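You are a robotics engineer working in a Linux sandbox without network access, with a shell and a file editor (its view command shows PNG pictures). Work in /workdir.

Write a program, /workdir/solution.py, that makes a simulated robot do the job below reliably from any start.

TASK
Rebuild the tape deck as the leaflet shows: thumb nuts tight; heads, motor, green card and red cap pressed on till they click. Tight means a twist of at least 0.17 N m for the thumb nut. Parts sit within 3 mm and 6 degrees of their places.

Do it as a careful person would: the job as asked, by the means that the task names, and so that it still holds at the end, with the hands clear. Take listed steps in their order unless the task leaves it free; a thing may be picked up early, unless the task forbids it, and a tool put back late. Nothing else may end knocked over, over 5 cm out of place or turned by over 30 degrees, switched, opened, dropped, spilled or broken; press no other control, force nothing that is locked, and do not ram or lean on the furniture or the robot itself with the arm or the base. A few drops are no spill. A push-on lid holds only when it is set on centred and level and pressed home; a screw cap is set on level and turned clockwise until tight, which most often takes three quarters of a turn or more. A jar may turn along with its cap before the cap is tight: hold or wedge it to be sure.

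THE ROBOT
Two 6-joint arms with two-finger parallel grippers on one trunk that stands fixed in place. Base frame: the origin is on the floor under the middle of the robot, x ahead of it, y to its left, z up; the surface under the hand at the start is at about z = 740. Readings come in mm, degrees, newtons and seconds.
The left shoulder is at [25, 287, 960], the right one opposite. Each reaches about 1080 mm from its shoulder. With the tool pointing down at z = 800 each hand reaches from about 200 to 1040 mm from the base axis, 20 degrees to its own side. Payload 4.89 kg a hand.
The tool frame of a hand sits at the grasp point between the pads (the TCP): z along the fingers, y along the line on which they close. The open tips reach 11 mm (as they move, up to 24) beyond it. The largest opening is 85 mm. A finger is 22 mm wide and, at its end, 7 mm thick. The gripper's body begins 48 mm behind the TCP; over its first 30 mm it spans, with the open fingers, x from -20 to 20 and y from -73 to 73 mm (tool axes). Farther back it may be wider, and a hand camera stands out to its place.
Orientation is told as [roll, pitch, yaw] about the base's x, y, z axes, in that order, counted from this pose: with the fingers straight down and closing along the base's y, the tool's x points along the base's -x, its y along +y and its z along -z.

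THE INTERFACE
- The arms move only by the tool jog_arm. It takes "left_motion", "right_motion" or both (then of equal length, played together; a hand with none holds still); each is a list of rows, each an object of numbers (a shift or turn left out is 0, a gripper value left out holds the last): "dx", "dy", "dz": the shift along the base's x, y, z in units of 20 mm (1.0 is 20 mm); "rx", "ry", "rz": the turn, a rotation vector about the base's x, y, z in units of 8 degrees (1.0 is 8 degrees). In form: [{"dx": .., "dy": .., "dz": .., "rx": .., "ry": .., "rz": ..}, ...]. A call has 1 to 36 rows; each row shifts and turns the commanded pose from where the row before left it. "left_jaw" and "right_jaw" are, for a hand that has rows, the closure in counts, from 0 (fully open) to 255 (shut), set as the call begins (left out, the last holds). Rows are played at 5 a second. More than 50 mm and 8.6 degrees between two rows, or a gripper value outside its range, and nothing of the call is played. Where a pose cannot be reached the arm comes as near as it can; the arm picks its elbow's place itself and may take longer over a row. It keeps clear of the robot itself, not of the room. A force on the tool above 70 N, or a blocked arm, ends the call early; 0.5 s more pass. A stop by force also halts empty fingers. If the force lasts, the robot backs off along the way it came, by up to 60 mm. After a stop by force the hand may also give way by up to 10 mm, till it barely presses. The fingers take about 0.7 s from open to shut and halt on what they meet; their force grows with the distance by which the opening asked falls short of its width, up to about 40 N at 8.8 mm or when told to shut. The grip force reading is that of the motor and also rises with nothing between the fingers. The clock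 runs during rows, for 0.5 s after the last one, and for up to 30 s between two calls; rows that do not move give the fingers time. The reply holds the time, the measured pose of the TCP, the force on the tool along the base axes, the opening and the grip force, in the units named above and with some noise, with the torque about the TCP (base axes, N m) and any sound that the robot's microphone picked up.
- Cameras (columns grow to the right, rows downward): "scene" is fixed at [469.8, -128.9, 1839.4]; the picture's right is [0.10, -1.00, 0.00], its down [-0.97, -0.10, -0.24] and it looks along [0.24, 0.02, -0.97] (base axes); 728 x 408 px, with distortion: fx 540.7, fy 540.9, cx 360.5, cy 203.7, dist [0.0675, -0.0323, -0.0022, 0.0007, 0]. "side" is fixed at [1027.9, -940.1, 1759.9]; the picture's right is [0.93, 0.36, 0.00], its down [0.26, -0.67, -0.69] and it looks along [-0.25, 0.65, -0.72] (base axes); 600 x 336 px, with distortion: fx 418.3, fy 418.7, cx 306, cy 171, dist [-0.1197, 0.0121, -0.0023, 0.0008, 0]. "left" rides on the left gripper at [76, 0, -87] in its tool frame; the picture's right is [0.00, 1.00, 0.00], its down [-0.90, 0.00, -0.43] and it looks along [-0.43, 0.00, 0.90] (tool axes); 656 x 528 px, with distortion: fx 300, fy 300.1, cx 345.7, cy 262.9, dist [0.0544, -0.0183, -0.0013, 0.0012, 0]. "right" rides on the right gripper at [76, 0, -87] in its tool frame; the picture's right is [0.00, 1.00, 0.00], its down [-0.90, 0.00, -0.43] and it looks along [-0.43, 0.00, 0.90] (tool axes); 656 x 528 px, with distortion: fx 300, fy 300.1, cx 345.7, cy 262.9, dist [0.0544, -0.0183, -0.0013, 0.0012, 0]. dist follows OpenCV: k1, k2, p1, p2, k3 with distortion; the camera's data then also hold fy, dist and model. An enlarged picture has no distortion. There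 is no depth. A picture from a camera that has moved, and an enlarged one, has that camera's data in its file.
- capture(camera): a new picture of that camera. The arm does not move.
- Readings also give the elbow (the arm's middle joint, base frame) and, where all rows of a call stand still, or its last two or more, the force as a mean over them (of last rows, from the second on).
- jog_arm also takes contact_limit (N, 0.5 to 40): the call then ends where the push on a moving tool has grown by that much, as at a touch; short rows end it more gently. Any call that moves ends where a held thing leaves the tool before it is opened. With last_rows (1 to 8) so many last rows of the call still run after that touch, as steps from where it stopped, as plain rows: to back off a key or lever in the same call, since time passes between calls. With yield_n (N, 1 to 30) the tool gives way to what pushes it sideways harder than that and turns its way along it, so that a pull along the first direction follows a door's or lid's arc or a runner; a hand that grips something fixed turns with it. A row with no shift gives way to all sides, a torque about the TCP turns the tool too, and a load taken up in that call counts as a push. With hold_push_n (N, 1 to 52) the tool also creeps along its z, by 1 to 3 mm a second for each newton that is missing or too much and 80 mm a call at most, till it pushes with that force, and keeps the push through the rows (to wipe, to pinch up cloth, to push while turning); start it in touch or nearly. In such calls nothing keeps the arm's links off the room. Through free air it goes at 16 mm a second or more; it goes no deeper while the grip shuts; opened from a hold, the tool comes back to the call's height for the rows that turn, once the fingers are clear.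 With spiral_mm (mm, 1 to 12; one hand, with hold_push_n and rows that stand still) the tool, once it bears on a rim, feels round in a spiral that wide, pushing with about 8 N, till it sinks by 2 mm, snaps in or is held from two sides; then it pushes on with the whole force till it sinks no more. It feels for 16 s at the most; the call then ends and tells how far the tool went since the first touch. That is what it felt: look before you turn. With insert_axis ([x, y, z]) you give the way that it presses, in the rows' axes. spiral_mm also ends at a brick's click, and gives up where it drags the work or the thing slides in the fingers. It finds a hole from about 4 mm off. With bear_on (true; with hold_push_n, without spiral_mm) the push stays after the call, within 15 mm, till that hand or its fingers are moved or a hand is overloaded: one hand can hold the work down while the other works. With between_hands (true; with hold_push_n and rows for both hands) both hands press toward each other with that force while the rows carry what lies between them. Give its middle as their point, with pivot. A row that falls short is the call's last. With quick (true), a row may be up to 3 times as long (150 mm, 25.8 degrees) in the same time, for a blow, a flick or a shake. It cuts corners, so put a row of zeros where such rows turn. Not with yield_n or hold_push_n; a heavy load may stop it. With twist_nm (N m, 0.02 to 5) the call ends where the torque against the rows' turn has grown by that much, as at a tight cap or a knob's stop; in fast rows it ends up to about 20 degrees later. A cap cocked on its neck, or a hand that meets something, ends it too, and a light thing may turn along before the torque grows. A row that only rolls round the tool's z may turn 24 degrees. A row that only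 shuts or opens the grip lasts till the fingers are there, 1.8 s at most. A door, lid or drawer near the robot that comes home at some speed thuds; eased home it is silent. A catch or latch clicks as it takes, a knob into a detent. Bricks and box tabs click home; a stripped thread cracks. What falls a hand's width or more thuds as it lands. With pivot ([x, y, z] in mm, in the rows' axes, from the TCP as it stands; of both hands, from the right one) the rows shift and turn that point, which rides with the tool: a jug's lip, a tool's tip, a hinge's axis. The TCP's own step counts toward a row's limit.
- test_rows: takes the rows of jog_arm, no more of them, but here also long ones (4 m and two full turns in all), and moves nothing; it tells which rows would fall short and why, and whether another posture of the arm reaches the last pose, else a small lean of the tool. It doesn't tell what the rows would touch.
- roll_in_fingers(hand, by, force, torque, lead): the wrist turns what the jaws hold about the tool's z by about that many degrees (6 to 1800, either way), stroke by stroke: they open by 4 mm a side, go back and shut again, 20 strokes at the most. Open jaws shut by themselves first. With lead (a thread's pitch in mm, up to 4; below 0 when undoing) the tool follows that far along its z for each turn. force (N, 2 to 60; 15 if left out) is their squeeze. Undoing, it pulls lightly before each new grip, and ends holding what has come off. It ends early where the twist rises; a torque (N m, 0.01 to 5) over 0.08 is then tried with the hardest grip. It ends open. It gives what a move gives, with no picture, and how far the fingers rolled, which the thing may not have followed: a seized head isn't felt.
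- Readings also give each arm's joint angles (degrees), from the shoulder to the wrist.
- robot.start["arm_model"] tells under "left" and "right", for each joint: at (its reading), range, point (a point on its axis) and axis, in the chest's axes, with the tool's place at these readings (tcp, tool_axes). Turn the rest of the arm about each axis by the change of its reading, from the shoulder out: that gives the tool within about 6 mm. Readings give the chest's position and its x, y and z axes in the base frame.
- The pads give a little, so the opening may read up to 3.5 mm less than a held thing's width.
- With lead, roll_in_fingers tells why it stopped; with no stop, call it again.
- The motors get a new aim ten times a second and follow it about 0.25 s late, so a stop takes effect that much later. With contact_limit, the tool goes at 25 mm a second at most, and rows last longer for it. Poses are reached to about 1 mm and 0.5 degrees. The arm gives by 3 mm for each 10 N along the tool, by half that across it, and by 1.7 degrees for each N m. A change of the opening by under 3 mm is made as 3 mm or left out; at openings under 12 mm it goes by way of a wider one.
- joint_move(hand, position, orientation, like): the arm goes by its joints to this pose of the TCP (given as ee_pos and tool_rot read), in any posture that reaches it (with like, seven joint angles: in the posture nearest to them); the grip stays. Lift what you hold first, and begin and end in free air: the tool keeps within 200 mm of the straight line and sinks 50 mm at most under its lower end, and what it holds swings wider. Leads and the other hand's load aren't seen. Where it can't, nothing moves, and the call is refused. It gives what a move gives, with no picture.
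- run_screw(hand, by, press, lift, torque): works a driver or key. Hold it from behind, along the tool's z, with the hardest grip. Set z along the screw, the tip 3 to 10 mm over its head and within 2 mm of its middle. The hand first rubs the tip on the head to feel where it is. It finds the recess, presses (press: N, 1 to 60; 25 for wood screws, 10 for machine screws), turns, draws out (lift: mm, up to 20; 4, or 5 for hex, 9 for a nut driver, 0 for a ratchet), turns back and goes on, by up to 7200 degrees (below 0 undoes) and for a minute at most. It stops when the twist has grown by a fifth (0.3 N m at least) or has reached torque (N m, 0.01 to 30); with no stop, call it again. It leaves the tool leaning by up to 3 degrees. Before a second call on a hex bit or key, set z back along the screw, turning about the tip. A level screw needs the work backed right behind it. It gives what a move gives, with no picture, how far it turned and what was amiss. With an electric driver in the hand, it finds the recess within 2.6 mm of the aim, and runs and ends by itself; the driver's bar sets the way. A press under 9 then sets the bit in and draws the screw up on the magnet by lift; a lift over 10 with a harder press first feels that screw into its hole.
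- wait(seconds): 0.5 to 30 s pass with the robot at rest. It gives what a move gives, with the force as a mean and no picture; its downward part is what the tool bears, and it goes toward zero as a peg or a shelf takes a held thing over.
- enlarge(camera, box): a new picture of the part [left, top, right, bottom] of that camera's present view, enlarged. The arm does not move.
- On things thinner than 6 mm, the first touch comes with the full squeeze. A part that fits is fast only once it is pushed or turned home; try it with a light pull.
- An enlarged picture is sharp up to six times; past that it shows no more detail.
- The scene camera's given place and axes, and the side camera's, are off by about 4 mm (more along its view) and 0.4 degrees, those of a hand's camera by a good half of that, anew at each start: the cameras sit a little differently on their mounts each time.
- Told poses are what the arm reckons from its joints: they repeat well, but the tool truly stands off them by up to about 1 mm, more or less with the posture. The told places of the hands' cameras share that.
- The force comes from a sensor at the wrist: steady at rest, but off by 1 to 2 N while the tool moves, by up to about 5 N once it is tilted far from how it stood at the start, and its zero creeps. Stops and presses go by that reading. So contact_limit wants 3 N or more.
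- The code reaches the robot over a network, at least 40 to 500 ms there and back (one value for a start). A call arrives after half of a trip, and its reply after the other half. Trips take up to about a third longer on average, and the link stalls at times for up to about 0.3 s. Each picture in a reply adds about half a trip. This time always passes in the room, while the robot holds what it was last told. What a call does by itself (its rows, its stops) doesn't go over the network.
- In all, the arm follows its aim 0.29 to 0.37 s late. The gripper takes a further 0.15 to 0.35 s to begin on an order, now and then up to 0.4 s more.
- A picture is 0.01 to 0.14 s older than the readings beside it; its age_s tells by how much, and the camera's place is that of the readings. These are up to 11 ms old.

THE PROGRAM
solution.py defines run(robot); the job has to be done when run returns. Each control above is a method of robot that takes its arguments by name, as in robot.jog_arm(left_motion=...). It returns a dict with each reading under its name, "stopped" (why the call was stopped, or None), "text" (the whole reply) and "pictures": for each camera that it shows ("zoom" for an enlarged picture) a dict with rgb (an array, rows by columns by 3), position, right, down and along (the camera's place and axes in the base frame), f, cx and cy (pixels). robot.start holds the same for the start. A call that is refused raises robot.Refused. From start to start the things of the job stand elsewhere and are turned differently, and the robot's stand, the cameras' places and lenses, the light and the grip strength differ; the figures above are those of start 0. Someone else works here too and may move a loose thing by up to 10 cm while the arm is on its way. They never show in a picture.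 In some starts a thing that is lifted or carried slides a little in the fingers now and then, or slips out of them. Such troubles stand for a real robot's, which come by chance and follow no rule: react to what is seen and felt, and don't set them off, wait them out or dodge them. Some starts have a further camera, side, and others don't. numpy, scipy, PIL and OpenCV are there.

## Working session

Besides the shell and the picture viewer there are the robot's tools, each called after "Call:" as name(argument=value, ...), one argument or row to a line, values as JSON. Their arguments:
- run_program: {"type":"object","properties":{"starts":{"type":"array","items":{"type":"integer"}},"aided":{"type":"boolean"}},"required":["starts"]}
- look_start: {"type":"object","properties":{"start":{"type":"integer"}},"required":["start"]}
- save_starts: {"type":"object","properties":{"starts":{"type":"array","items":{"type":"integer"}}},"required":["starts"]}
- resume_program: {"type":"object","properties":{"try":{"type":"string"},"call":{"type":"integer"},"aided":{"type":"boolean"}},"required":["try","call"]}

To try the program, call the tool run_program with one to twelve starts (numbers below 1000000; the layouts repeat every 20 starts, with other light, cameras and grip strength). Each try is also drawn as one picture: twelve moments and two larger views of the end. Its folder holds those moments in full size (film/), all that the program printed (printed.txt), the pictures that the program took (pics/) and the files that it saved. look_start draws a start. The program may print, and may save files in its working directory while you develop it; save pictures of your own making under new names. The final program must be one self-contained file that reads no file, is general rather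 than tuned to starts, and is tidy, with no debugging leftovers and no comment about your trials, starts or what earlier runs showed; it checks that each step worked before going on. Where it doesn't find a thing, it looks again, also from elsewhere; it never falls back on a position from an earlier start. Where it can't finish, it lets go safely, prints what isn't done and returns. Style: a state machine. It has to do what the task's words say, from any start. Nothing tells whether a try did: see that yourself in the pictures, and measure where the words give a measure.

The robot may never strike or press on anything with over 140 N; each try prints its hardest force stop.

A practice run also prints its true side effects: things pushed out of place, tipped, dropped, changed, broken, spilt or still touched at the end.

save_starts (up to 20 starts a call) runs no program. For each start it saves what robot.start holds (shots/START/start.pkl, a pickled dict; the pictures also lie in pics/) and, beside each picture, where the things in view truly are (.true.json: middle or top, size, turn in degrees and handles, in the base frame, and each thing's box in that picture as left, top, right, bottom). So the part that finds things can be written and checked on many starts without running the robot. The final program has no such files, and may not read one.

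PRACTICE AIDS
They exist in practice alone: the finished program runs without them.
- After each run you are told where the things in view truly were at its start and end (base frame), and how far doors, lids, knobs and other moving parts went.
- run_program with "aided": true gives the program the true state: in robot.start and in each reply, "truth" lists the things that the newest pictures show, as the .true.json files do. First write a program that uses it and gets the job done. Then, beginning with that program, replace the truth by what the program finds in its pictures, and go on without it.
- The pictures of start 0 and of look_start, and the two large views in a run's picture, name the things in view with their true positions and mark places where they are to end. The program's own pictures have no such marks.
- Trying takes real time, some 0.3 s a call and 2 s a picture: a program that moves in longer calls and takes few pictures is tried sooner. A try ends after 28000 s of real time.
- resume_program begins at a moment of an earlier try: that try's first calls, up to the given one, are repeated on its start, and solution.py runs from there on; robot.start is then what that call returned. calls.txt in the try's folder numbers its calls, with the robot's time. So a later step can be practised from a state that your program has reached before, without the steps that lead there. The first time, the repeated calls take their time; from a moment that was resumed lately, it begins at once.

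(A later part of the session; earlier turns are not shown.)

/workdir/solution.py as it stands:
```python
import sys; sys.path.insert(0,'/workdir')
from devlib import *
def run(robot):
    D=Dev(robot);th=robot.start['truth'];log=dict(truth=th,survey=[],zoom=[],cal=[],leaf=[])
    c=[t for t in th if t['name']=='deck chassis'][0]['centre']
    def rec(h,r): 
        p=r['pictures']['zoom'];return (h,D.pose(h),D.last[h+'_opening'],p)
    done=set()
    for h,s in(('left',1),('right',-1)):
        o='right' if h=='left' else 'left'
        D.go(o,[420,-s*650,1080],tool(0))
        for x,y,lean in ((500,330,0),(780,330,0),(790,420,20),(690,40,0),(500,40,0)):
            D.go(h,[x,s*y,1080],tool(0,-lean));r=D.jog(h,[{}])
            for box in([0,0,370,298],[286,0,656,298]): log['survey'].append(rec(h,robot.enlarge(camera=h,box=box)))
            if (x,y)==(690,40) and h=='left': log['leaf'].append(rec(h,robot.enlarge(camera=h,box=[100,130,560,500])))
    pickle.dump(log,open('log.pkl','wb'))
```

Call:
run_program(
  starts=[20,21,22,23,24,25,26,27,28,29],
  aided=true,
)

```text
start 20: the program ran to its end; ended at 39 s after 43 calls; force stops 0; side effects: none; picture: runs/009_start20/film.png
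truly, at the start (base frame, mm): deck chassis middle [757.0, -58.0, 779.0], turned 179.0 degrees; dull drum half middle [862.0, 433.0, 752.0], turned 102.0 degrees; shiny drum half middle [850.0, -237.0, 751.0], turned 84.0 degrees; large cam gear middle [673.0, 372.0, 749.0], turned 135.0 degrees; reel table middle [872.0, -374.0, 751.0], turned 6.0 degrees; reel table middle [963.0, 279.0, 751.0], turned -162.0 degrees; idler gear middle [557.0, -418.0, 748.0], turned 36.0 degrees; small gear middle [693.0, 141.0, 748.0], turned 155.0 degrees; guide roller middle [808.0, -362.0, 750.0], turned 68.0 degrees; guide roller middle [868.0, 131.0, 750.0], turned -119.0 degrees; pinch roller middle [611.0, -306.0, 751.0], turned 43.0 degrees; bridge bar middle [554.0, -32.0, 744.0], turned 81.0 degrees; roller cap middle [679.0, 79.0, 745.0], turned -112.0 degrees; loading motor middle [645.0, -201.0, 752.0], turned -21.0 degrees; erase head middle [613.0, 199.0, 747.0], turned 112.0 degrees; audio head middle [766.0, -332.0, 748.0], turned 16.0 degrees
truly, at the end (base frame, mm): deck chassis middle [757.0, -58.0, 779.0], turned 179.0 degrees; dull drum half middle [862.0, 433.0, 752.0], turned 102.0 degrees; shiny drum half middle [850.0, -237.0, 751.0], turned 84.0 degrees; large cam gear middle [673.0, 372.0, 749.0], turned 135.0 degrees; reel table middle [872.0, -374.0, 751.0], turned 6.0 degrees; reel table middle [963.0, 279.0, 751.0], turned -162.0 degrees; idler gear middle [557.0, -418.0, 748.0], turned 36.0 degrees; small gear middle [693.0, 141.0, 748.0], turned 155.0 degrees; guide roller middle [808.0, -362.0, 750.0], turned 68.0 degrees; guide roller middle [868.0, 131.0, 750.0], turned -119.0 degrees; pinch roller middle [611.0, -306.0, 751.0], turned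 43.0 degrees; bridge bar middle [554.0, -32.0, 744.0], turned 81.0 degrees; roller cap middle [679.0, 79.0, 745.0], turned -112.0 degrees; loading motor middle [645.0, -201.0, 752.0], turned -21.0 degrees; erase head middle [613.0, 199.0, 747.0], turned 112.0 degrees; audio head middle [766.0, -332.0, 748.0], turned 16.0 degrees

start 21: the program ran to its end; ended at 53 s after 43 calls; force stops 0; side effects: none; picture: runs/009_start21/film.png
truly, at the start (base frame, mm): deck chassis middle [809.0, -75.0, 779.0], turned -88.0 degrees; dull drum half middle [1089.0, 176.0, 752.0], turned 161.0 degrees; shiny drum half middle [859.0, -352.0, 751.0], turned -115.0 degrees; large cam gear middle [825.0, 154.0, 749.0], turned 150.0 degrees; reel table middle [624.0, -440.0, 751.0], turned 141.0 degrees; reel table middle [1005.0, 277.0, 751.0], turned 97.0 degrees; idler gear middle [579.0, -161.0, 748.0], turned 106.0 degrees; small gear middle [792.0, 356.0, 748.0], turned 33.0 degrees; guide roller middle [788.0, -271.0, 750.0], turned 153.0 degrees; guide roller middle [711.0, 267.0, 750.0], turned 77.0 degrees; pinch roller middle [658.0, -364.0, 751.0], turned 152.0 degrees; bridge bar middle [647.0, -13.0, 744.0], turned -98.0 degrees; roller cap middle [843.0, 262.0, 745.0], turned 63.0 degrees; loading motor middle [629.0, -234.0, 752.0], turned -58.0 degrees; erase head middle [803.0, 233.0, 747.0], turned -16.0 degrees; audio head middle [770.0, -385.0, 748.0], turned 32.0 degrees
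truly, at the end (base frame, mm): deck chassis middle [809.0, -75.0, 779.0], turned -88.0 degrees; dull drum half middle [1089.0, 176.0, 752.0], turned 161.0 degrees; shiny drum half middle [859.0, -352.0, 751.0], turned -115.0 degrees; large cam gear middle [825.0, 154.0, 749.0], turned 150.0 degrees; reel table middle [624.0, -440.0, 751.0], turned 141.0 degrees; reel table middle [1005.0, 277.0, 751.0], turned 97.0 degrees; idler gear middle [579.0, -161.0, 748.0], turned 106.0 degrees; small gear middle [792.0, 356.0, 748.0], turned 33.0 degrees; guide roller middle [788.0, -271.0, 750.0], turned 153.0 degrees; guide roller middle [711.0, 267.0, 750.0], turned 77.0 degrees; pinch roller middle [658.0, -364.0, 751.0], turned 152.0 degrees; bridge bar middle [647.0, -13.0, 744.0], turned -98.0 degrees; roller cap middle [843.0, 262.0, 745.0], turned 63.0 degrees; loading motor middle [629.0, -234.0, 752.0], turned -58.0 degrees; erase head middle [803.0, 233.0, 747.0], turned -16.0 degrees; audio head middle [770.0, -385.0, 748.0], turned 32.0 degrees

start 22: the program ran to its end; ended at 48 s after 43 calls; force stops 0; side effects: none; picture: runs/009_start22/film.png
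truly, at the start (base frame, mm): deck chassis middle [710.0, -42.0, 779.0], turned -91.0 degrees; dull drum half middle [890.0, 205.0, 752.0], turned -8.0 degrees; shiny drum half middle [580.0, -354.0, 751.0], turned 80.0 degrees; large cam gear middle [784.0, 361.0, 749.0], turned -18.0 degrees; reel table middle [842.0, -363.0, 751.0], turned -131.0 degrees; reel table middle [690.0, 243.0, 751.0], turned -133.0 degrees; idler gear middle [630.0, -266.0, 748.0], turned 97.0 degrees; small gear middle [574.0, 114.0, 748.0], turned 116.0 degrees; guide roller middle [568.0, -277.0, 750.0], turned 178.0 degrees; guide roller middle [625.0, 143.0, 750.0], turned -40.0 degrees; pinch roller middle [823.0, -520.0, 751.0], turned 75.0 degrees; bridge bar middle [492.0, -3.0, 744.0], turned -83.0 degrees; roller cap middle [701.0, 348.0, 745.0], turned -101.0 degrees; loading motor middle [666.0, -472.0, 752.0], turned -44.0 degrees; erase head middle [843.0, 34.0, 747.0], turned 169.0 degrees; audio head middle [486.0, -248.0, 748.0], turned -113.0 degrees
truly, at the end (base frame, mm): deck chassis middle [710.0, -42.0, 779.0], turned -91.0 degrees; dull drum half middle [890.0, 205.0, 752.0], turned -8.0 degrees; shiny drum half middle [580.0, -354.0, 751.0], turned 80.0 degrees; large cam gear middle [784.0, 361.0, 749.0], turned -18.0 degrees; reel table middle [842.0, -363.0, 751.0], turned -131.0 degrees; reel table middle [690.0, 243.0, 751.0], turned -133.0 degrees; idler gear middle [630.0, -266.0, 748.0], turned 97.0 degrees; small gear middle [574.0, 114.0, 748.0], turned 116.0 degrees; guide roller middle [568.0, -277.0, 750.0], turned 178.0 degrees; guide roller middle [625.0, 143.0, 750.0], turned -40.0 degrees; pinch roller middle [823.0, -520.0, 751.0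], turned 75.0 degrees; bridge bar middle [492.0, -3.0, 744.0], turned -83.0 degrees; roller cap middle [701.0, 348.0, 745.0], turned -101.0 degrees; loading motor middle [666.0, -472.0, 752.0], turned -44.0 degrees; erase head middle [843.0, 34.0, 747.0], turned 169.0 degrees; audio head middle [486.0, -248.0, 748.0], turned -113.0 degrees

start 23: the program ran to its end; ended at 47 s after 43 calls; force stops 0; side effects: none; picture: runs/009_start23/film.png
truly, at the start (base frame, mm): deck chassis middle [800.0, 86.0, 779.0], turned -90.0 degrees; dull drum half middle [919.0, 325.0, 752.0], turned -85.0 degrees; shiny drum half middle [930.0, -111.0, 751.0], turned 160.0 degrees; large cam gear middle [652.0, 179.0, 749.0], turned -99.0 degrees; reel table middle [806.0, -346.0, 751.0], turned 159.0 degrees; reel table middle [705.0, 440.0, 751.0], turned -11.0 degrees; idler gear middle [856.0, -247.0, 748.0], turned 53.0 degrees; small gear middle [866.0, 393.0, 748.0], turned 19.0 degrees; guide roller middle [935.0, 113.0, 750.0], turned -94.0 degrees; guide roller middle [814.0, 446.0, 750.0], turned -180.0 degrees; pinch roller middle [801.0, -180.0, 751.0], turned -125.0 degrees; bridge bar middle [594.0, 92.0, 744.0], turned -91.0 degrees; roller cap middle [855.0, 270.0, 745.0], turned -157.0 degrees; loading motor middle [601.0, -73.0, 752.0], turned 36.0 degrees; erase head middle [750.0, 328.0, 747.0], turned 65.0 degrees; audio head middle [931.0, 63.0, 748.0], turned -139.0 degrees
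truly, at the end (base frame, mm): deck chassis middle [800.0, 86.0, 779.0], turned -90.0 degrees; dull drum half middle [919.0, 325.0, 752.0], turned -85.0 degrees; shiny drum half middle [930.0, -111.0, 751.0], turned 160.0 degrees; large cam gear middle [652.0, 179.0, 749.0], turned -99.0 degrees; reel table middle [806.0, -346.0, 751.0], turned 159.0 degrees; reel table middle [705.0, 440.0, 751.0], turned -11.0 degrees; idler gear middle [856.0, -247.0, 748.0], turned 53.0 degrees; small gear middle [866.0, 393.0, 748.0], turned 19.0 degrees; guide roller middle [935.0, 113.0, 750.0], turned -94.0 degrees; guide roller middle [814.0, 446.0, 750.0], turned -180.0 degrees; pinch roller middle [801.0, -180.0, 751.0], turned -125.0 degrees; bridge bar middle [594.0, 92.0, 744.0], turned -91.0 degrees; roller cap middle [855.0, 270.0, 745.0], turned -157.0 degrees; loading motor middle [601.0, -73.0, 752.0], turned 36.0 degrees; erase head middle [750.0, 328.0, 747.0], turned 65.0 degrees; audio head middle [931.0, 63.0, 748.0], turned -139.0 degrees

start 24: the program ran to its end; ended at 47 s after 43 calls; force stops 0; side effects: none; picture: runs/009_start24/film.png
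truly, at the start (base frame, mm): deck chassis middle [725.0, -44.0, 779.0], turned -86.0 degrees; dull drum half middle [1012.0, 240.0, 752.0], turned -17.0 degrees; shiny drum half middle [553.0, -340.0, 751.0], turned -13.0 degrees; large cam gear middle [821.0, 435.0, 749.0], turned 70.0 degrees; reel table middle [974.0, -367.0, 751.0], turned -70.0 degrees; reel table middle [775.0, 281.0, 751.0], turned 158.0 degrees; idler gear middle [887.0, -98.0, 748.0], turned -58.0 degrees; small gear middle [662.0, 354.0, 748.0], turned 134.0 degrees; guide roller middle [689.0, -227.0, 750.0], turned -89.0 degrees; guide roller middle [726.0, 226.0, 750.0], turned -103.0 degrees; pinch roller middle [608.0, -243.0, 751.0], turned -172.0 degrees; bridge bar middle [570.0, -31.0, 744.0], turned -86.0 degrees; roller cap middle [678.0, 172.0, 745.0], turned -109.0 degrees; loading motor middle [687.0, -446.0, 752.0], turned -108.0 degrees; erase head middle [614.0, 132.0, 747.0], turned -47.0 degrees; audio head middle [756.0, -241.0, 748.0], turned 47.0 degrees
truly, at the end (base frame, mm): deck chassis middle [725.0, -44.0, 779.0], turned -86.0 degrees; dull drum half middle [1012.0, 240.0, 752.0], turned -17.0 degrees; shiny drum half middle [553.0, -340.0, 751.0], turned -13.0 degrees; large cam gear middle [821.0, 435.0, 749.0], turned 70.0 degrees; reel table middle [974.0, -367.0, 751.0], turned -70.0 degrees; reel table middle [775.0, 281.0, 751.0], turned 158.0 degrees; idler gear middle [887.0, -98.0, 748.0], turned -58.0 degrees; small gear middle [662.0, 354.0, 748.0], turned 134.0 degrees; guide roller middle [689.0, -227.0, 750.0], turned -89.0 degrees; guide roller middle [726.0, 226.0, 750.0], turned -103.0 degrees; pinch roller middle [608.0, -243.0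, 751.0], turned -172.0 degrees; bridge bar middle [570.0, -31.0, 744.0], turned -86.0 degrees; roller cap middle [678.0, 172.0, 745.0], turned -109.0 degrees; loading motor middle [687.0, -446.0, 752.0], turned -108.0 degrees; erase head middle [614.0, 132.0, 747.0], turned -47.0 degrees; audio head middle [756.0, -241.0, 748.0], turned 47.0 degrees

start 25: the program ran to its end; ended at 42 s after 43 calls; force stops 0; side effects: none; picture: runs/009_start25/film.png
truly, at the start (base frame, mm): deck chassis middle [711.0, -125.0, 779.0], turned 107.0 degrees; dull drum half middle [631.0, 96.0, 752.0], turned -75.0 degrees; shiny drum half middle [554.0, -469.0, 751.0], turned 12.0 degrees; large cam gear middle [697.0, 195.0, 749.0], turned 14.0 degrees; reel table middle [903.0, -530.0, 751.0], turned 154.0 degrees; reel table middle [823.0, 305.0, 751.0], turned -19.0 degrees; idler gear middle [814.0, -475.0, 748.0], turned 112.0 degrees; small gear middle [847.0, 207.0, 748.0], turned -24.0 degrees; guide roller middle [622.0, -430.0, 750.0], turned -33.0 degrees; guide roller middle [822.0, 97.0, 750.0], turned -41.0 degrees; pinch roller middle [461.0, 45.0, 751.0], turned 18.0 degrees; bridge bar middle [548.0, -120.0, 744.0], turned -90.0 degrees; roller cap middle [559.0, 164.0, 745.0], turned 40.0 degrees; loading motor middle [550.0, -311.0, 752.0], turned -109.0 degrees; erase head middle [721.0, 322.0, 747.0], turned -49.0 degrees; audio head middle [770.0, -384.0, 748.0], turned -163.0 degrees
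truly, at the end (base frame, mm): deck chassis middle [711.0, -125.0, 779.0], turned 107.0 degrees; dull drum half middle [631.0, 96.0, 752.0], turned -75.0 degrees; shiny drum half middle [554.0, -469.0, 751.0], turned 12.0 degrees; large cam gear middle [697.0, 195.0, 749.0], turned 14.0 degrees; reel table middle [903.0, -530.0, 751.0], turned 154.0 degrees; reel table middle [823.0, 305.0, 751.0], turned -19.0 degrees; idler gear middle [814.0, -475.0, 748.0], turned 112.0 degrees; small gear middle [847.0, 207.0, 748.0], turned -24.0 degrees; guide roller middle [622.0, -430.0, 750.0], turned -33.0 degrees; guide roller middle [822.0, 97.0, 750.0], turned -41.0 degrees; pinch roller middle [461.0, 45.0, 751.0], turned 18.0 degrees; bridge bar middle [548.0, -120.0, 744.0], turned -90.0 degrees; roller cap middle [559.0, 164.0, 745.0], turned 40.0 degrees; loading motor middle [550.0, -311.0, 752.0], turned -109.0 degrees; erase head middle [721.0, 322.0, 747.0], turned -49.0 degrees; audio head middle [770.0, -384.0, 748.0], turned -163.0 degrees

start 26: the program ran to its end; ended at 52 s after 43 calls; force stops 0; side effects: none; picture: runs/009_start26/film.png
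truly, at the start (base frame, mm): deck chassis middle [690.0, -16.0, 779.0], turned -90.0 degrees; dull drum half middle [788.0, 240.0, 752.0], turned 0.0 degrees; shiny drum half middle [823.0, -300.0, 751.0], turned -135.0 degrees; large cam gear middle [868.0, 288.0, 749.0], turned -106.0 degrees; reel table middle [820.0, -196.0, 751.0], turned 77.0 degrees; reel table middle [539.0, 160.0, 751.0], turned -1.0 degrees; idler gear middle [629.0, -350.0, 748.0], turned -149.0 degrees; small gear middle [828.0, 86.0, 748.0], turned 41.0 degrees; guide roller middle [672.0, -282.0, 750.0], turned -98.0 degrees; guide roller middle [750.0, 170.0, 750.0], turned 135.0 degrees; pinch roller middle [761.0, -200.0, 751.0], turned 69.0 degrees; bridge bar middle [511.0, -162.0, 744.0], turned -90.0 degrees; roller cap middle [492.0, 115.0, 745.0], turned 85.0 degrees; loading motor middle [805.0, -447.0, 752.0], turned -87.0 degrees; erase head middle [549.0, 269.0, 747.0], turned -112.0 degrees; audio head middle [900.0, -381.0, 748.0], turned 107.0 degrees
truly, at the end (base frame, mm): deck chassis middle [690.0, -16.0, 779.0], turned -90.0 degrees; dull drum half middle [788.0, 240.0, 752.0], turned 0.0 degrees; shiny drum half middle [823.0, -300.0, 751.0], turned -135.0 degrees; large cam gear middle [868.0, 288.0, 749.0], turned -106.0 degrees; reel table middle [820.0, -196.0, 751.0], turned 77.0 degrees; reel table middle [539.0, 160.0, 751.0], turned -1.0 degrees; idler gear middle [629.0, -350.0, 748.0], turned -149.0 degrees; small gear middle [828.0, 86.0, 748.0], turned 41.0 degrees; guide roller middle [672.0, -282.0, 750.0], turned -98.0 degrees; guide roller middle [750.0, 170.0, 750.0], turned 135.0 degrees; pinch roller middle [761.0, -200.0, 751.0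], turned 69.0 degrees; bridge bar middle [511.0, -162.0, 744.0], turned -90.0 degrees; roller cap middle [492.0, 115.0, 745.0], turned 85.0 degrees; loading motor middle [805.0, -447.0, 752.0], turned -87.0 degrees; erase head middle [549.0, 269.0, 747.0], turned -112.0 degrees; audio head middle [900.0, -381.0, 748.0], turned 107.0 degrees

start 27: the program ran to its end; ended at 38 s after 43 calls; force stops 0; side effects: none; picture: runs/009_start27/film.png
truly, at the start (base frame, mm): deck chassis middle [712.0, 22.0, 779.0], turned -1.0 degrees; dull drum half middle [573.0, 367.0, 752.0], turned 114.0 degrees; shiny drum half middle [579.0, -324.0, 751.0], turned -83.0 degrees; large cam gear middle [880.0, 261.0, 749.0], turned 68.0 degrees; reel table middle [473.0, -204.0, 751.0], turned -118.0 degrees; reel table middle [698.0, 316.0, 751.0], turned -46.0 degrees; idler gear middle [809.0, -242.0, 748.0], turned 36.0 degrees; small gear middle [718.0, 206.0, 748.0], turned 21.0 degrees; guide roller middle [870.0, -224.0, 750.0], turned -39.0 degrees; guide roller middle [789.0, 313.0, 750.0], turned -36.0 degrees; pinch roller middle [875.0, -290.0, 751.0], turned -137.0 degrees; bridge bar middle [540.0, -14.0, 744.0], turned -88.0 degrees; roller cap middle [483.0, 129.0, 745.0], turned 53.0 degrees; loading motor middle [686.0, -365.0, 752.0], turned -101.0 degrees; erase head middle [802.0, 376.0, 747.0], turned -55.0 degrees; audio head middle [668.0, -194.0, 748.0], turned -66.0 degrees
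truly, at the end (base frame, mm): deck chassis middle [712.0, 22.0, 779.0], turned -1.0 degrees; dull drum half middle [573.0, 367.0, 752.0], turned 114.0 degrees; shiny drum half middle [579.0, -324.0, 751.0], turned -83.0 degrees; large cam gear middle [880.0, 261.0, 749.0], turned 68.0 degrees; reel table middle [473.0, -204.0, 751.0], turned -118.0 degrees; reel table middle [698.0, 316.0, 751.0], turned -46.0 degrees; idler gear middle [809.0, -242.0, 748.0], turned 36.0 degrees; small gear middle [718.0, 206.0, 748.0], turned 21.0 degrees; guide roller middle [870.0, -224.0, 750.0], turned -39.0 degrees; guide roller middle [789.0, 313.0, 750.0], turned -36.0 degrees; pinch roller middle [875.0, -290.0, 751.0], turned -137.0 degrees; bridge bar middle [540.0, -14.0, 744.0], turned -88.0 degrees; roller cap middle [483.0, 129.0, 745.0], turned 53.0 degrees; loading motor middle [686.0, -365.0, 752.0], turned -101.0 degrees; erase head middle [802.0, 376.0, 747.0], turned -55.0 degrees; audio head middle [668.0, -194.0, 748.0], turned -66.0 degrees

start 28: the program ran to its end; ended at 55 s after 43 calls; force stops 0; side effects: none; picture: runs/009_start28/film.png
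truly, at the start (base frame, mm): deck chassis middle [688.0, 76.0, 779.0], turned -87.0 degrees; dull drum half middle [835.0, 463.0, 752.0], turned -24.0 degrees; shiny drum half middle [884.0, -264.0, 751.0], turned 48.0 degrees; large cam gear middle [501.0, 397.0, 749.0], turned -31.0 degrees; reel table middle [637.0, -298.0, 751.0], turned -70.0 degrees; reel table middle [627.0, 282.0, 751.0], turned -99.0 degrees; idler gear middle [770.0, -120.0, 748.0], turned -67.0 degrees; small gear middle [697.0, 298.0, 748.0], turned -79.0 degrees; guide roller middle [556.0, -167.0, 750.0], turned -17.0 degrees; guide roller middle [836.0, 7.0, 750.0], turned 69.0 degrees; pinch roller middle [589.0, -143.0, 751.0], turned -83.0 degrees; bridge bar middle [549.0, 133.0, 744.0], turned -85.0 degrees; roller cap middle [502.0, 263.0, 745.0], turned -20.0 degrees; loading motor middle [783.0, -373.0, 752.0], turned 65.0 degrees; erase head middle [693.0, 350.0, 747.0], turned -134.0 degrees; audio head middle [491.0, 139.0, 748.0], turned -40.0 degrees
truly, at the end (base frame, mm): deck chassis middle [688.0, 76.0, 779.0], turned -87.0 degrees; dull drum half middle [835.0, 463.0, 752.0], turned -24.0 degrees; shiny drum half middle [884.0, -264.0, 751.0], turned 48.0 degrees; large cam gear middle [501.0, 397.0, 749.0], turned -31.0 degrees; reel table middle [637.0, -298.0, 751.0], turned -70.0 degrees; reel table middle [627.0, 282.0, 751.0], turned -99.0 degrees; idler gear middle [770.0, -120.0, 748.0], turned -67.0 degrees; small gear middle [697.0, 298.0, 748.0], turned -79.0 degrees; guide roller middle [556.0, -167.0, 750.0], turned -17.0 degrees; guide roller middle [836.0, 7.0, 750.0], turned 69.0 degrees; pinch roller middle [589.0, -143.0, 751.0], turned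 -83.0 degrees; bridge bar middle [549.0, 133.0, 744.0], turned -85.0 degrees; roller cap middle [502.0, 263.0, 745.0], turned -20.0 degrees; loading motor middle [783.0, -373.0, 752.0], turned 65.0 degrees; erase head middle [693.0, 350.0, 747.0], turned -134.0 degrees; audio head middle [491.0, 139.0, 748.0], turned -40.0 degrees

start 29: the program ran to its end; ended at 41 s after 43 calls; force stops 0; side effects: none; picture: runs/009_start29/film.png
truly, at the start (base frame, mm): deck chassis middle [736.0, -113.0, 779.0], turned -88.0 degrees; dull drum half middle [937.0, 295.0, 752.0], turned 160.0 degrees; shiny drum half middle [775.0, -312.0, 751.0], turned -84.0 degrees; large cam gear middle [567.0, 117.0, 749.0], turned -165.0 degrees; reel table middle [855.0, -398.0, 751.0], turned 100.0 degrees; reel table middle [530.0, -117.0, 751.0], turned -122.0 degrees; idler gear middle [648.0, -414.0, 748.0], turned 131.0 degrees; small gear middle [895.0, 202.0, 748.0], turned -55.0 degrees; guide roller middle [847.0, -316.0, 750.0], turned -45.0 degrees; guide roller middle [758.0, 192.0, 750.0], turned 19.0 degrees; pinch roller middle [882.0, -99.0, 751.0], turned 132.0 degrees; bridge bar middle [599.0, -131.0, 744.0], turned -86.0 degrees; roller cap middle [819.0, 82.0, 745.0], turned -166.0 degrees; loading motor middle [538.0, -228.0, 752.0], turned 125.0 degrees; erase head middle [544.0, -15.0, 747.0], turned -141.0 degrees; audio head middle [670.0, -326.0, 748.0], turned 28.0 degrees
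truly, at the end (base frame, mm): deck chassis middle [736.0, -113.0, 779.0], turned -88.0 degrees; dull drum half middle [937.0, 295.0, 752.0], turned 160.0 degrees; shiny drum half middle [775.0, -312.0, 751.0], turned -84.0 degrees; large cam gear middle [567.0, 117.0, 749.0], turned -165.0 degrees; reel table middle [855.0, -398.0, 751.0], turned 100.0 degrees; reel table middle [530.0, -117.0, 751.0], turned -122.0 degrees; idler gear middle [648.0, -414.0, 748.0], turned 131.0 degrees; small gear middle [895.0, 202.0, 748.0], turned -55.0 degrees; guide roller middle [847.0, -316.0, 750.0], turned -45.0 degrees; guide roller middle [758.0, 192.0, 750.0], turned 19.0 degrees; pinch roller middle [882.0, -99.0, 751.0], turned 132.0 degrees; bridge bar middle [599.0, -131.0, 744.0], turned -86.0 degrees; roller cap middle [819.0, 82.0, 745.0], turned -166.0 degrees; loading motor middle [538.0, -228.0, 752.0], turned 125.0 degrees; erase head middle [544.0, -15.0, 747.0], turned -141.0 degrees; audio head middle [670.0, -326.0, 748.0], turned 28.0 degrees
```

```bash
cd /workdir && ls && cat build.sh && wc -l src/*.py devlib.py solution.py
```

```text
__pycache__
build.sh
devlib.py
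fitch.py
fitch2.py
fitch3.py
fitp.py
geo.py
mont.py
pics
runs
shots
sol.py
solution.py
src
start0
tmp
cat src/*.py > sol.py
  168 src/10_base.py
   73 src/20_things.py
  199 src/30_vision.py
   36 devlib.py
   16 solution.py
  492 total
```

```bash
cd /workdir && cat src/10_base.py src/20_things.py
```

```text
"""Rebuilds the tape deck that the leaflet shows.

The hand cameras survey the table. Every thing is located by fitting the edges of a small 3-D
model to enlarged pictures. A state machine then takes the leaflet's steps in order: it finds the
part, stands it up or hands it over by way of the table if need be, measures how it sits in the
fingers, sets it on its pin, presses or screws it home and looks whether it is in place.
Lengths are in mm, angles in degrees, poses are 4 x 4 matrices in the base frame.
"""
from dataclasses import dataclass, field

import cv2
import numpy as np
from scipy.spatial.transform import Rotation

HANDS = ("left", "right")
TABLE = 740.0
PLATE = 24.0
UP = np.array([0.0, 0.0, 1.0])


# ---------------------------------------------------------------- poses

def turn(axis, degrees):
    """A pose that turns about the named axis or about a unit vector."""
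    axis = np.eye(3)["xyz".index(axis)] if isinstance(axis, str) else axis
    pose = np.eye(4)
    pose[:3, :3] = cv2.Rodrigues(np.radians(degrees) * np.asarray(axis, float))[0]
    return pose


def spin(vector):
    """A pose that turns by a rotation vector."""
    return turn(vector, 1.0)


def shift(*offset):
    pose = np.eye(4)
    pose[:3, 3] = offset
    return pose


def placed(pose, position):
    """The same orientation at another position."""
    pose = pose.copy()
    pose[:3, 3] = position
    return pose


def raised(pose, height):
    return shift(0, 0, height) @ pose


def inverse(pose):
    back = np.eye(4)
    back[:3, :3] = pose[:3, :3].T
    back[:3, 3] = -pose[:3, 3] @ pose[:3, :3]
    return back


def apply(pose, points):
    return np.asarray(points, float) @ pose[:3, :3].T + pose[:3, 3]


def rotation_between(start, end):
    """The rotation vector, in base axes, that turns one pose's axes into the other's."""
    return Rotation.from_matrix(end[:3, :3] @ start[:3, :3].T).as_rotvec(degrees=True)


def distance(a, b):
    """The level distance between two positions."""
    return float(np.hypot(a[0] - b[0], a[1] - b[1]))


def wrap(degrees):
    return (degrees + 180.0) % 360.0 - 180.0


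def heading(vector):
    return float(np.degrees(np.arctan2(vector[1], vector[0])))


def lean_of(axis):
    """The rotation vector that tips the vertical over into the given unit vector."""
    side = np.hypot(axis[0], axis[1])
    angle = np.degrees(np.arctan2(side, axis[2]))
    return np.array([-axis[1], axis[0], 0.0]) * angle / max(side, 1e-9)


FINGERS_DOWN = turn("y", 180)


def tool_pose(position, yaw, lean=0.0):
    """Fingers down, turned by yaw, their tips swung away from the camera's side by lean."""
    return placed(turn("z", yaw) @ turn("y", -lean) @ FINGERS_DOWN, position)


# ---------------------------------------------------------------- shapes

class Shape:
    """Upright cylinders (x, y, r, z0, z1) and boxes (x0, x1, y0, y1, z0, z1), with rings
    (x, y, r, z) and flat frames (given as boxes) drawn on them."""

    def __init__(self, cylinders=(), boxes=(), rings=(), frames=(), step=1.0):
        self.cylinders = np.array(cylinders, float).reshape(-1, 5)
        self.boxes = np.array(boxes, float).reshape(-1, 3, 2)
        self.step = step
        rims = [[self._circle(x, y, r, z) for z in ends] for x, y, r, *ends in cylinders]
        corners = [np.array(np.meshgrid(*box)).reshape(3, -1).T for box in self.boxes]
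        self.solids = [np.vstack([rim[0] for rim in pair]) for pair in rims] + corners
        self.outline = np.vstack(self.solids)
        self.middle = (self.outline.min(0) + self.outline.max(0)) / 2
        self.radius = float(np.linalg.norm(self.outline - self.middle, axis=1).max())
        edges = [rim for pair in rims for rim in pair] + [self._circle(*ring) for ring in rings]
        for box in (*boxes, *frames):
            edges += self._box_edges(np.reshape(box, (3, 2)))
        self._points, self._tangents = (np.vstack(part) for part in zip(*edges))

    def _circle(self, x, y, r, z):
        angle = np.linspace(0, 2 * np.pi, max(16, int(2 * np.pi * r / self.step)), endpoint=False)
        cos, sin = np.cos(angle), np.sin(angle)
        return np.c_[x + r * cos, y + r * sin, z + 0 * cos], np.c_[-sin, cos, 0 * cos]

    def _line(self, start, end):
        run = np.subtract(end, start)
        length = np.linalg.norm(run)
        count = int(length / self.step)
        share = (np.arange(count)[:, None] + 1) / (count + 1)
        return start + share * run, np.tile(run / length, (count, 1))

    def _box_edges(self, box):
        corners = np.unique(np.array(np.meshgrid(*box)).reshape(3, -1).T, axis=0)
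        return [self._line(a, b) for i, a in enumerate(corners) for b in corners[:i]
                if np.count_nonzero(a != b) == 1]

    def edges(self, eye):
        """Points and tangents of the edges that are in sight from the eye."""
        edges = [(self._points, self._tangents)]
        for x, y, r, z0, z1 in self.cylinders:
            away = np.hypot(eye[0] - x, eye[1] - y)
            if away > r and z1 - z0 > 2 * self.step:
                towards = np.arctan2(eye[1] - y, eye[0] - x)
                for angle in towards + np.array([-1, 1]) * np.arccos(r / away):
                    side = x + r * np.cos(angle), y + r * np.sin(angle)
                    edges.append(self._line(np.array([*side, z0]), np.array([*side, z1])))
        points, tangents = (np.vstack(part) for part in zip(*edges))
        seen = ~self.hides(points, eye)
        return points[seen], tangents[seen]

    def hides(self, points, eye, grow=-0.12):
        """Which of the points lie behind one of the solids, seen from the eye."""
        start, ray = points[:, None], (eye - points + 1e-9)[:, None]
        low = (self.boxes[..., 0] - grow - start) / ray
        high = (self.boxes[..., 1] + grow - start) / ray
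        enter, leave = np.minimum(low, high).max(2), np.maximum(low, high).min(2)
        hidden = (np.maximum(enter, 0) < leave).any(1)
        x, y, r, z0, z1 = self.cylinders.T
        dx, dy = start[..., 0] - x, start[..., 1] - y
        a, b = ray[..., 0] ** 2 + ray[..., 1] ** 2, dx * ray[..., 0] + dy * ray[..., 1]
        root = np.sqrt(np.maximum(b * b - a * (dx * dx + dy * dy - (r + grow) ** 2), 0))
        low, high = ((z - start[..., 2]) / ray[..., 2] for z in (z0 - grow, z1 + grow))
        enter = np.maximum((-b - root) / a, np.minimum(low, high))
        leave = np.minimum((-b + root) / a, np.maximum(low, high))
        return hidden | (np.maximum(enter, 0) < leave).any(1)


def block(half_x, half_y, z0, z1, x=0.0, y=0.0):
    return x - half_x, x + half_x, y - half_y, y + half_y, z0, z1


# ---------------------------------------------------------------- the deck and its parts

def wheel(radius, thickness, hub, height, bore):
    return Shape([(0, 0, radius, 0, thickness), (0, 0, hub, thickness, height)],
                 rings=[(0, 0, bore, height), (0, 0, bore, 0)], step=max(0.8, radius / 20))


def roller(radius, height, *rings):
    return Shape([(0, 0, radius, 0, height)],
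                 rings=[(0, 0, r, z) for r in rings for z in (0, height)], step=0.6)


def head(half_width, window):
    faces = [block(window, 0, 12.5, 21.8, y=y) for y in (-8, 8)]
    return Shape(boxes=[block(half_width - 0.15, 7.85, 0, 24.7)], step=0.8,
                 frames=[block(half_width - 0.15, 7.85, 9.4, 9.4), block(4, 2.2, 0, 0), *faces])


def pin(x, y, radius, top, collar):
    return [(x, y, 5.4, 0, collar), (x, y, radius, collar, top - 1)]


# The deck's frame lies in the middle of its plate, x to the right and y towards the two posts.
DECK = Shape(
    cylinders=[*pin(-84, 18, 2, 27.3, 5), *pin(24, 18, 2, 27.3, 5), *pin(66, 20, 2.5, 32.4, 3.5),
               *pin(66, 8.5, 1.8, 23.7, 2), *pin(104, -17.3, 2.5, 19.5, 1.6),
               *pin(98, -58, 2.5, 20.5, 1.6), *pin(-66, -56, 2.5, 24.5, 1.6),
               *pin(-21, -56, 2.5, 19.5, 1.6), *pin(24, -56, 2.5, 24.5, 1.6),
               (-30, 36, 21.2, 0, 5.1), (-30, 36, 2.95, 5.1, 51),
               (110, 22, 13.4, 0, 1.1), (110, 22, 2.9, 1.1, 7.5),
               (-119, 82, 6, 0, 34.8), (-119, 82, 2.95, 34.8, 53),
               (119, 82, 6, 0, 34.8), (119, 82, 2.95, 34.8, 53)],
    boxes=[block(134.4, 94.4, -8, -0.6),
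           block(12.4, 9.4, 0, 1.1, 34, 54), block(3.5, 1.4, 1.1, 8.2, 34, 54),
           block(8.4, 9.4, 0, 1.1, -116, -4), block(3.5, 1.4, 1.1, 8.2, -116, -4),
           block(21.4, 7.4, 0, 1.1, -98, 50), block(15, 1.1, 1.1, 6.8, -98, 50)],
    step=2.0)

# The leaflet's frame lies in the middle of its lower edge; the sheet runs up along x.
LEAFLET = Shape(boxes=[(0, 297, -210, 210, -1, 0)], step=6.0)
LEAFLET_LEAN = 60.0


@dataclass(eq=False)
class Kind:
    """A kind of part. Its frame lies in the middle of its foot, with z up as it is mounted."""
    name: str
    shape: Shape
    round: bool = True


DULL_DRUM = Kind("dull drum half", wheel(30.8, 14, 11.7, 24, 3.3))
SHINY_DRUM = Kind("shiny drum half", wheel(30.8, 14, 19, 23, 3.3))
NUT = Kind("thumb nut", Shape([(0, 0, 6, 0, 5), (0, 0, 12.5, 5, 14)], rings=[(0, 0, 3.35, 14)]))
PINCH_ROLLER = Kind("pinch roller", roller(8.5, 21.9, 2.9, 5))
GUIDE_ROLLER = Kind("guide roller", roller(6.5, 20.7, 2.33))
AUDIO_HEAD = Kind("audio head", head(11, 6.5), False)
ERASE_HEAD = Kind("erase head", head(7, 4.3), False)
CAP = Kind("red cap", roller(6.45, 10.2))
CARD = Kind("green card", Shape(
    boxes=[block(19.8, 5.9, 0, 8.1), block(19, 0.8, 8.1, 29.3), block(9.8, 4, 13.5, 26.4),
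           block(2.5, 2, 16, 24.9, -14.5), block(2.5, 2, 16, 24.9, 14.5)]), False)
MOTOR = Kind("motor", Shape([(0, 0, 12.1, 0, 26), (0, 0, 4.5, 29.2, 32.7)],
                            rings=[(0, 0, 3.2, 0), (0, 0, 12.1, 8.8)]))
BLACK_REEL = Kind("black reel table", wheel(23.8, 5, 8.4, 21, 2.83))
WHITE_REEL = Kind("white reel table", wheel(23.8, 5, 8.4, 21, 2.83))
IDLER = Kind("idler gear", wheel(18.8, 5, 7.05, 16, 2.83))
SMALL_GEAR = Kind("small gear", wheel(12.7, 5, 6.4, 16, 2.83))
CAM_GEAR = Kind("large cam gear", wheel(25.7, 5, 8, 17, 2.83))
BAR = Kind("bridge bar", Shape(boxes=[block(129.7, 8.8, 0, 9)], step=2.0,
                               rings=[(x, 0, r, 9) for x in (-119, 119) for r in (3.4, 4.2)]), False)
```

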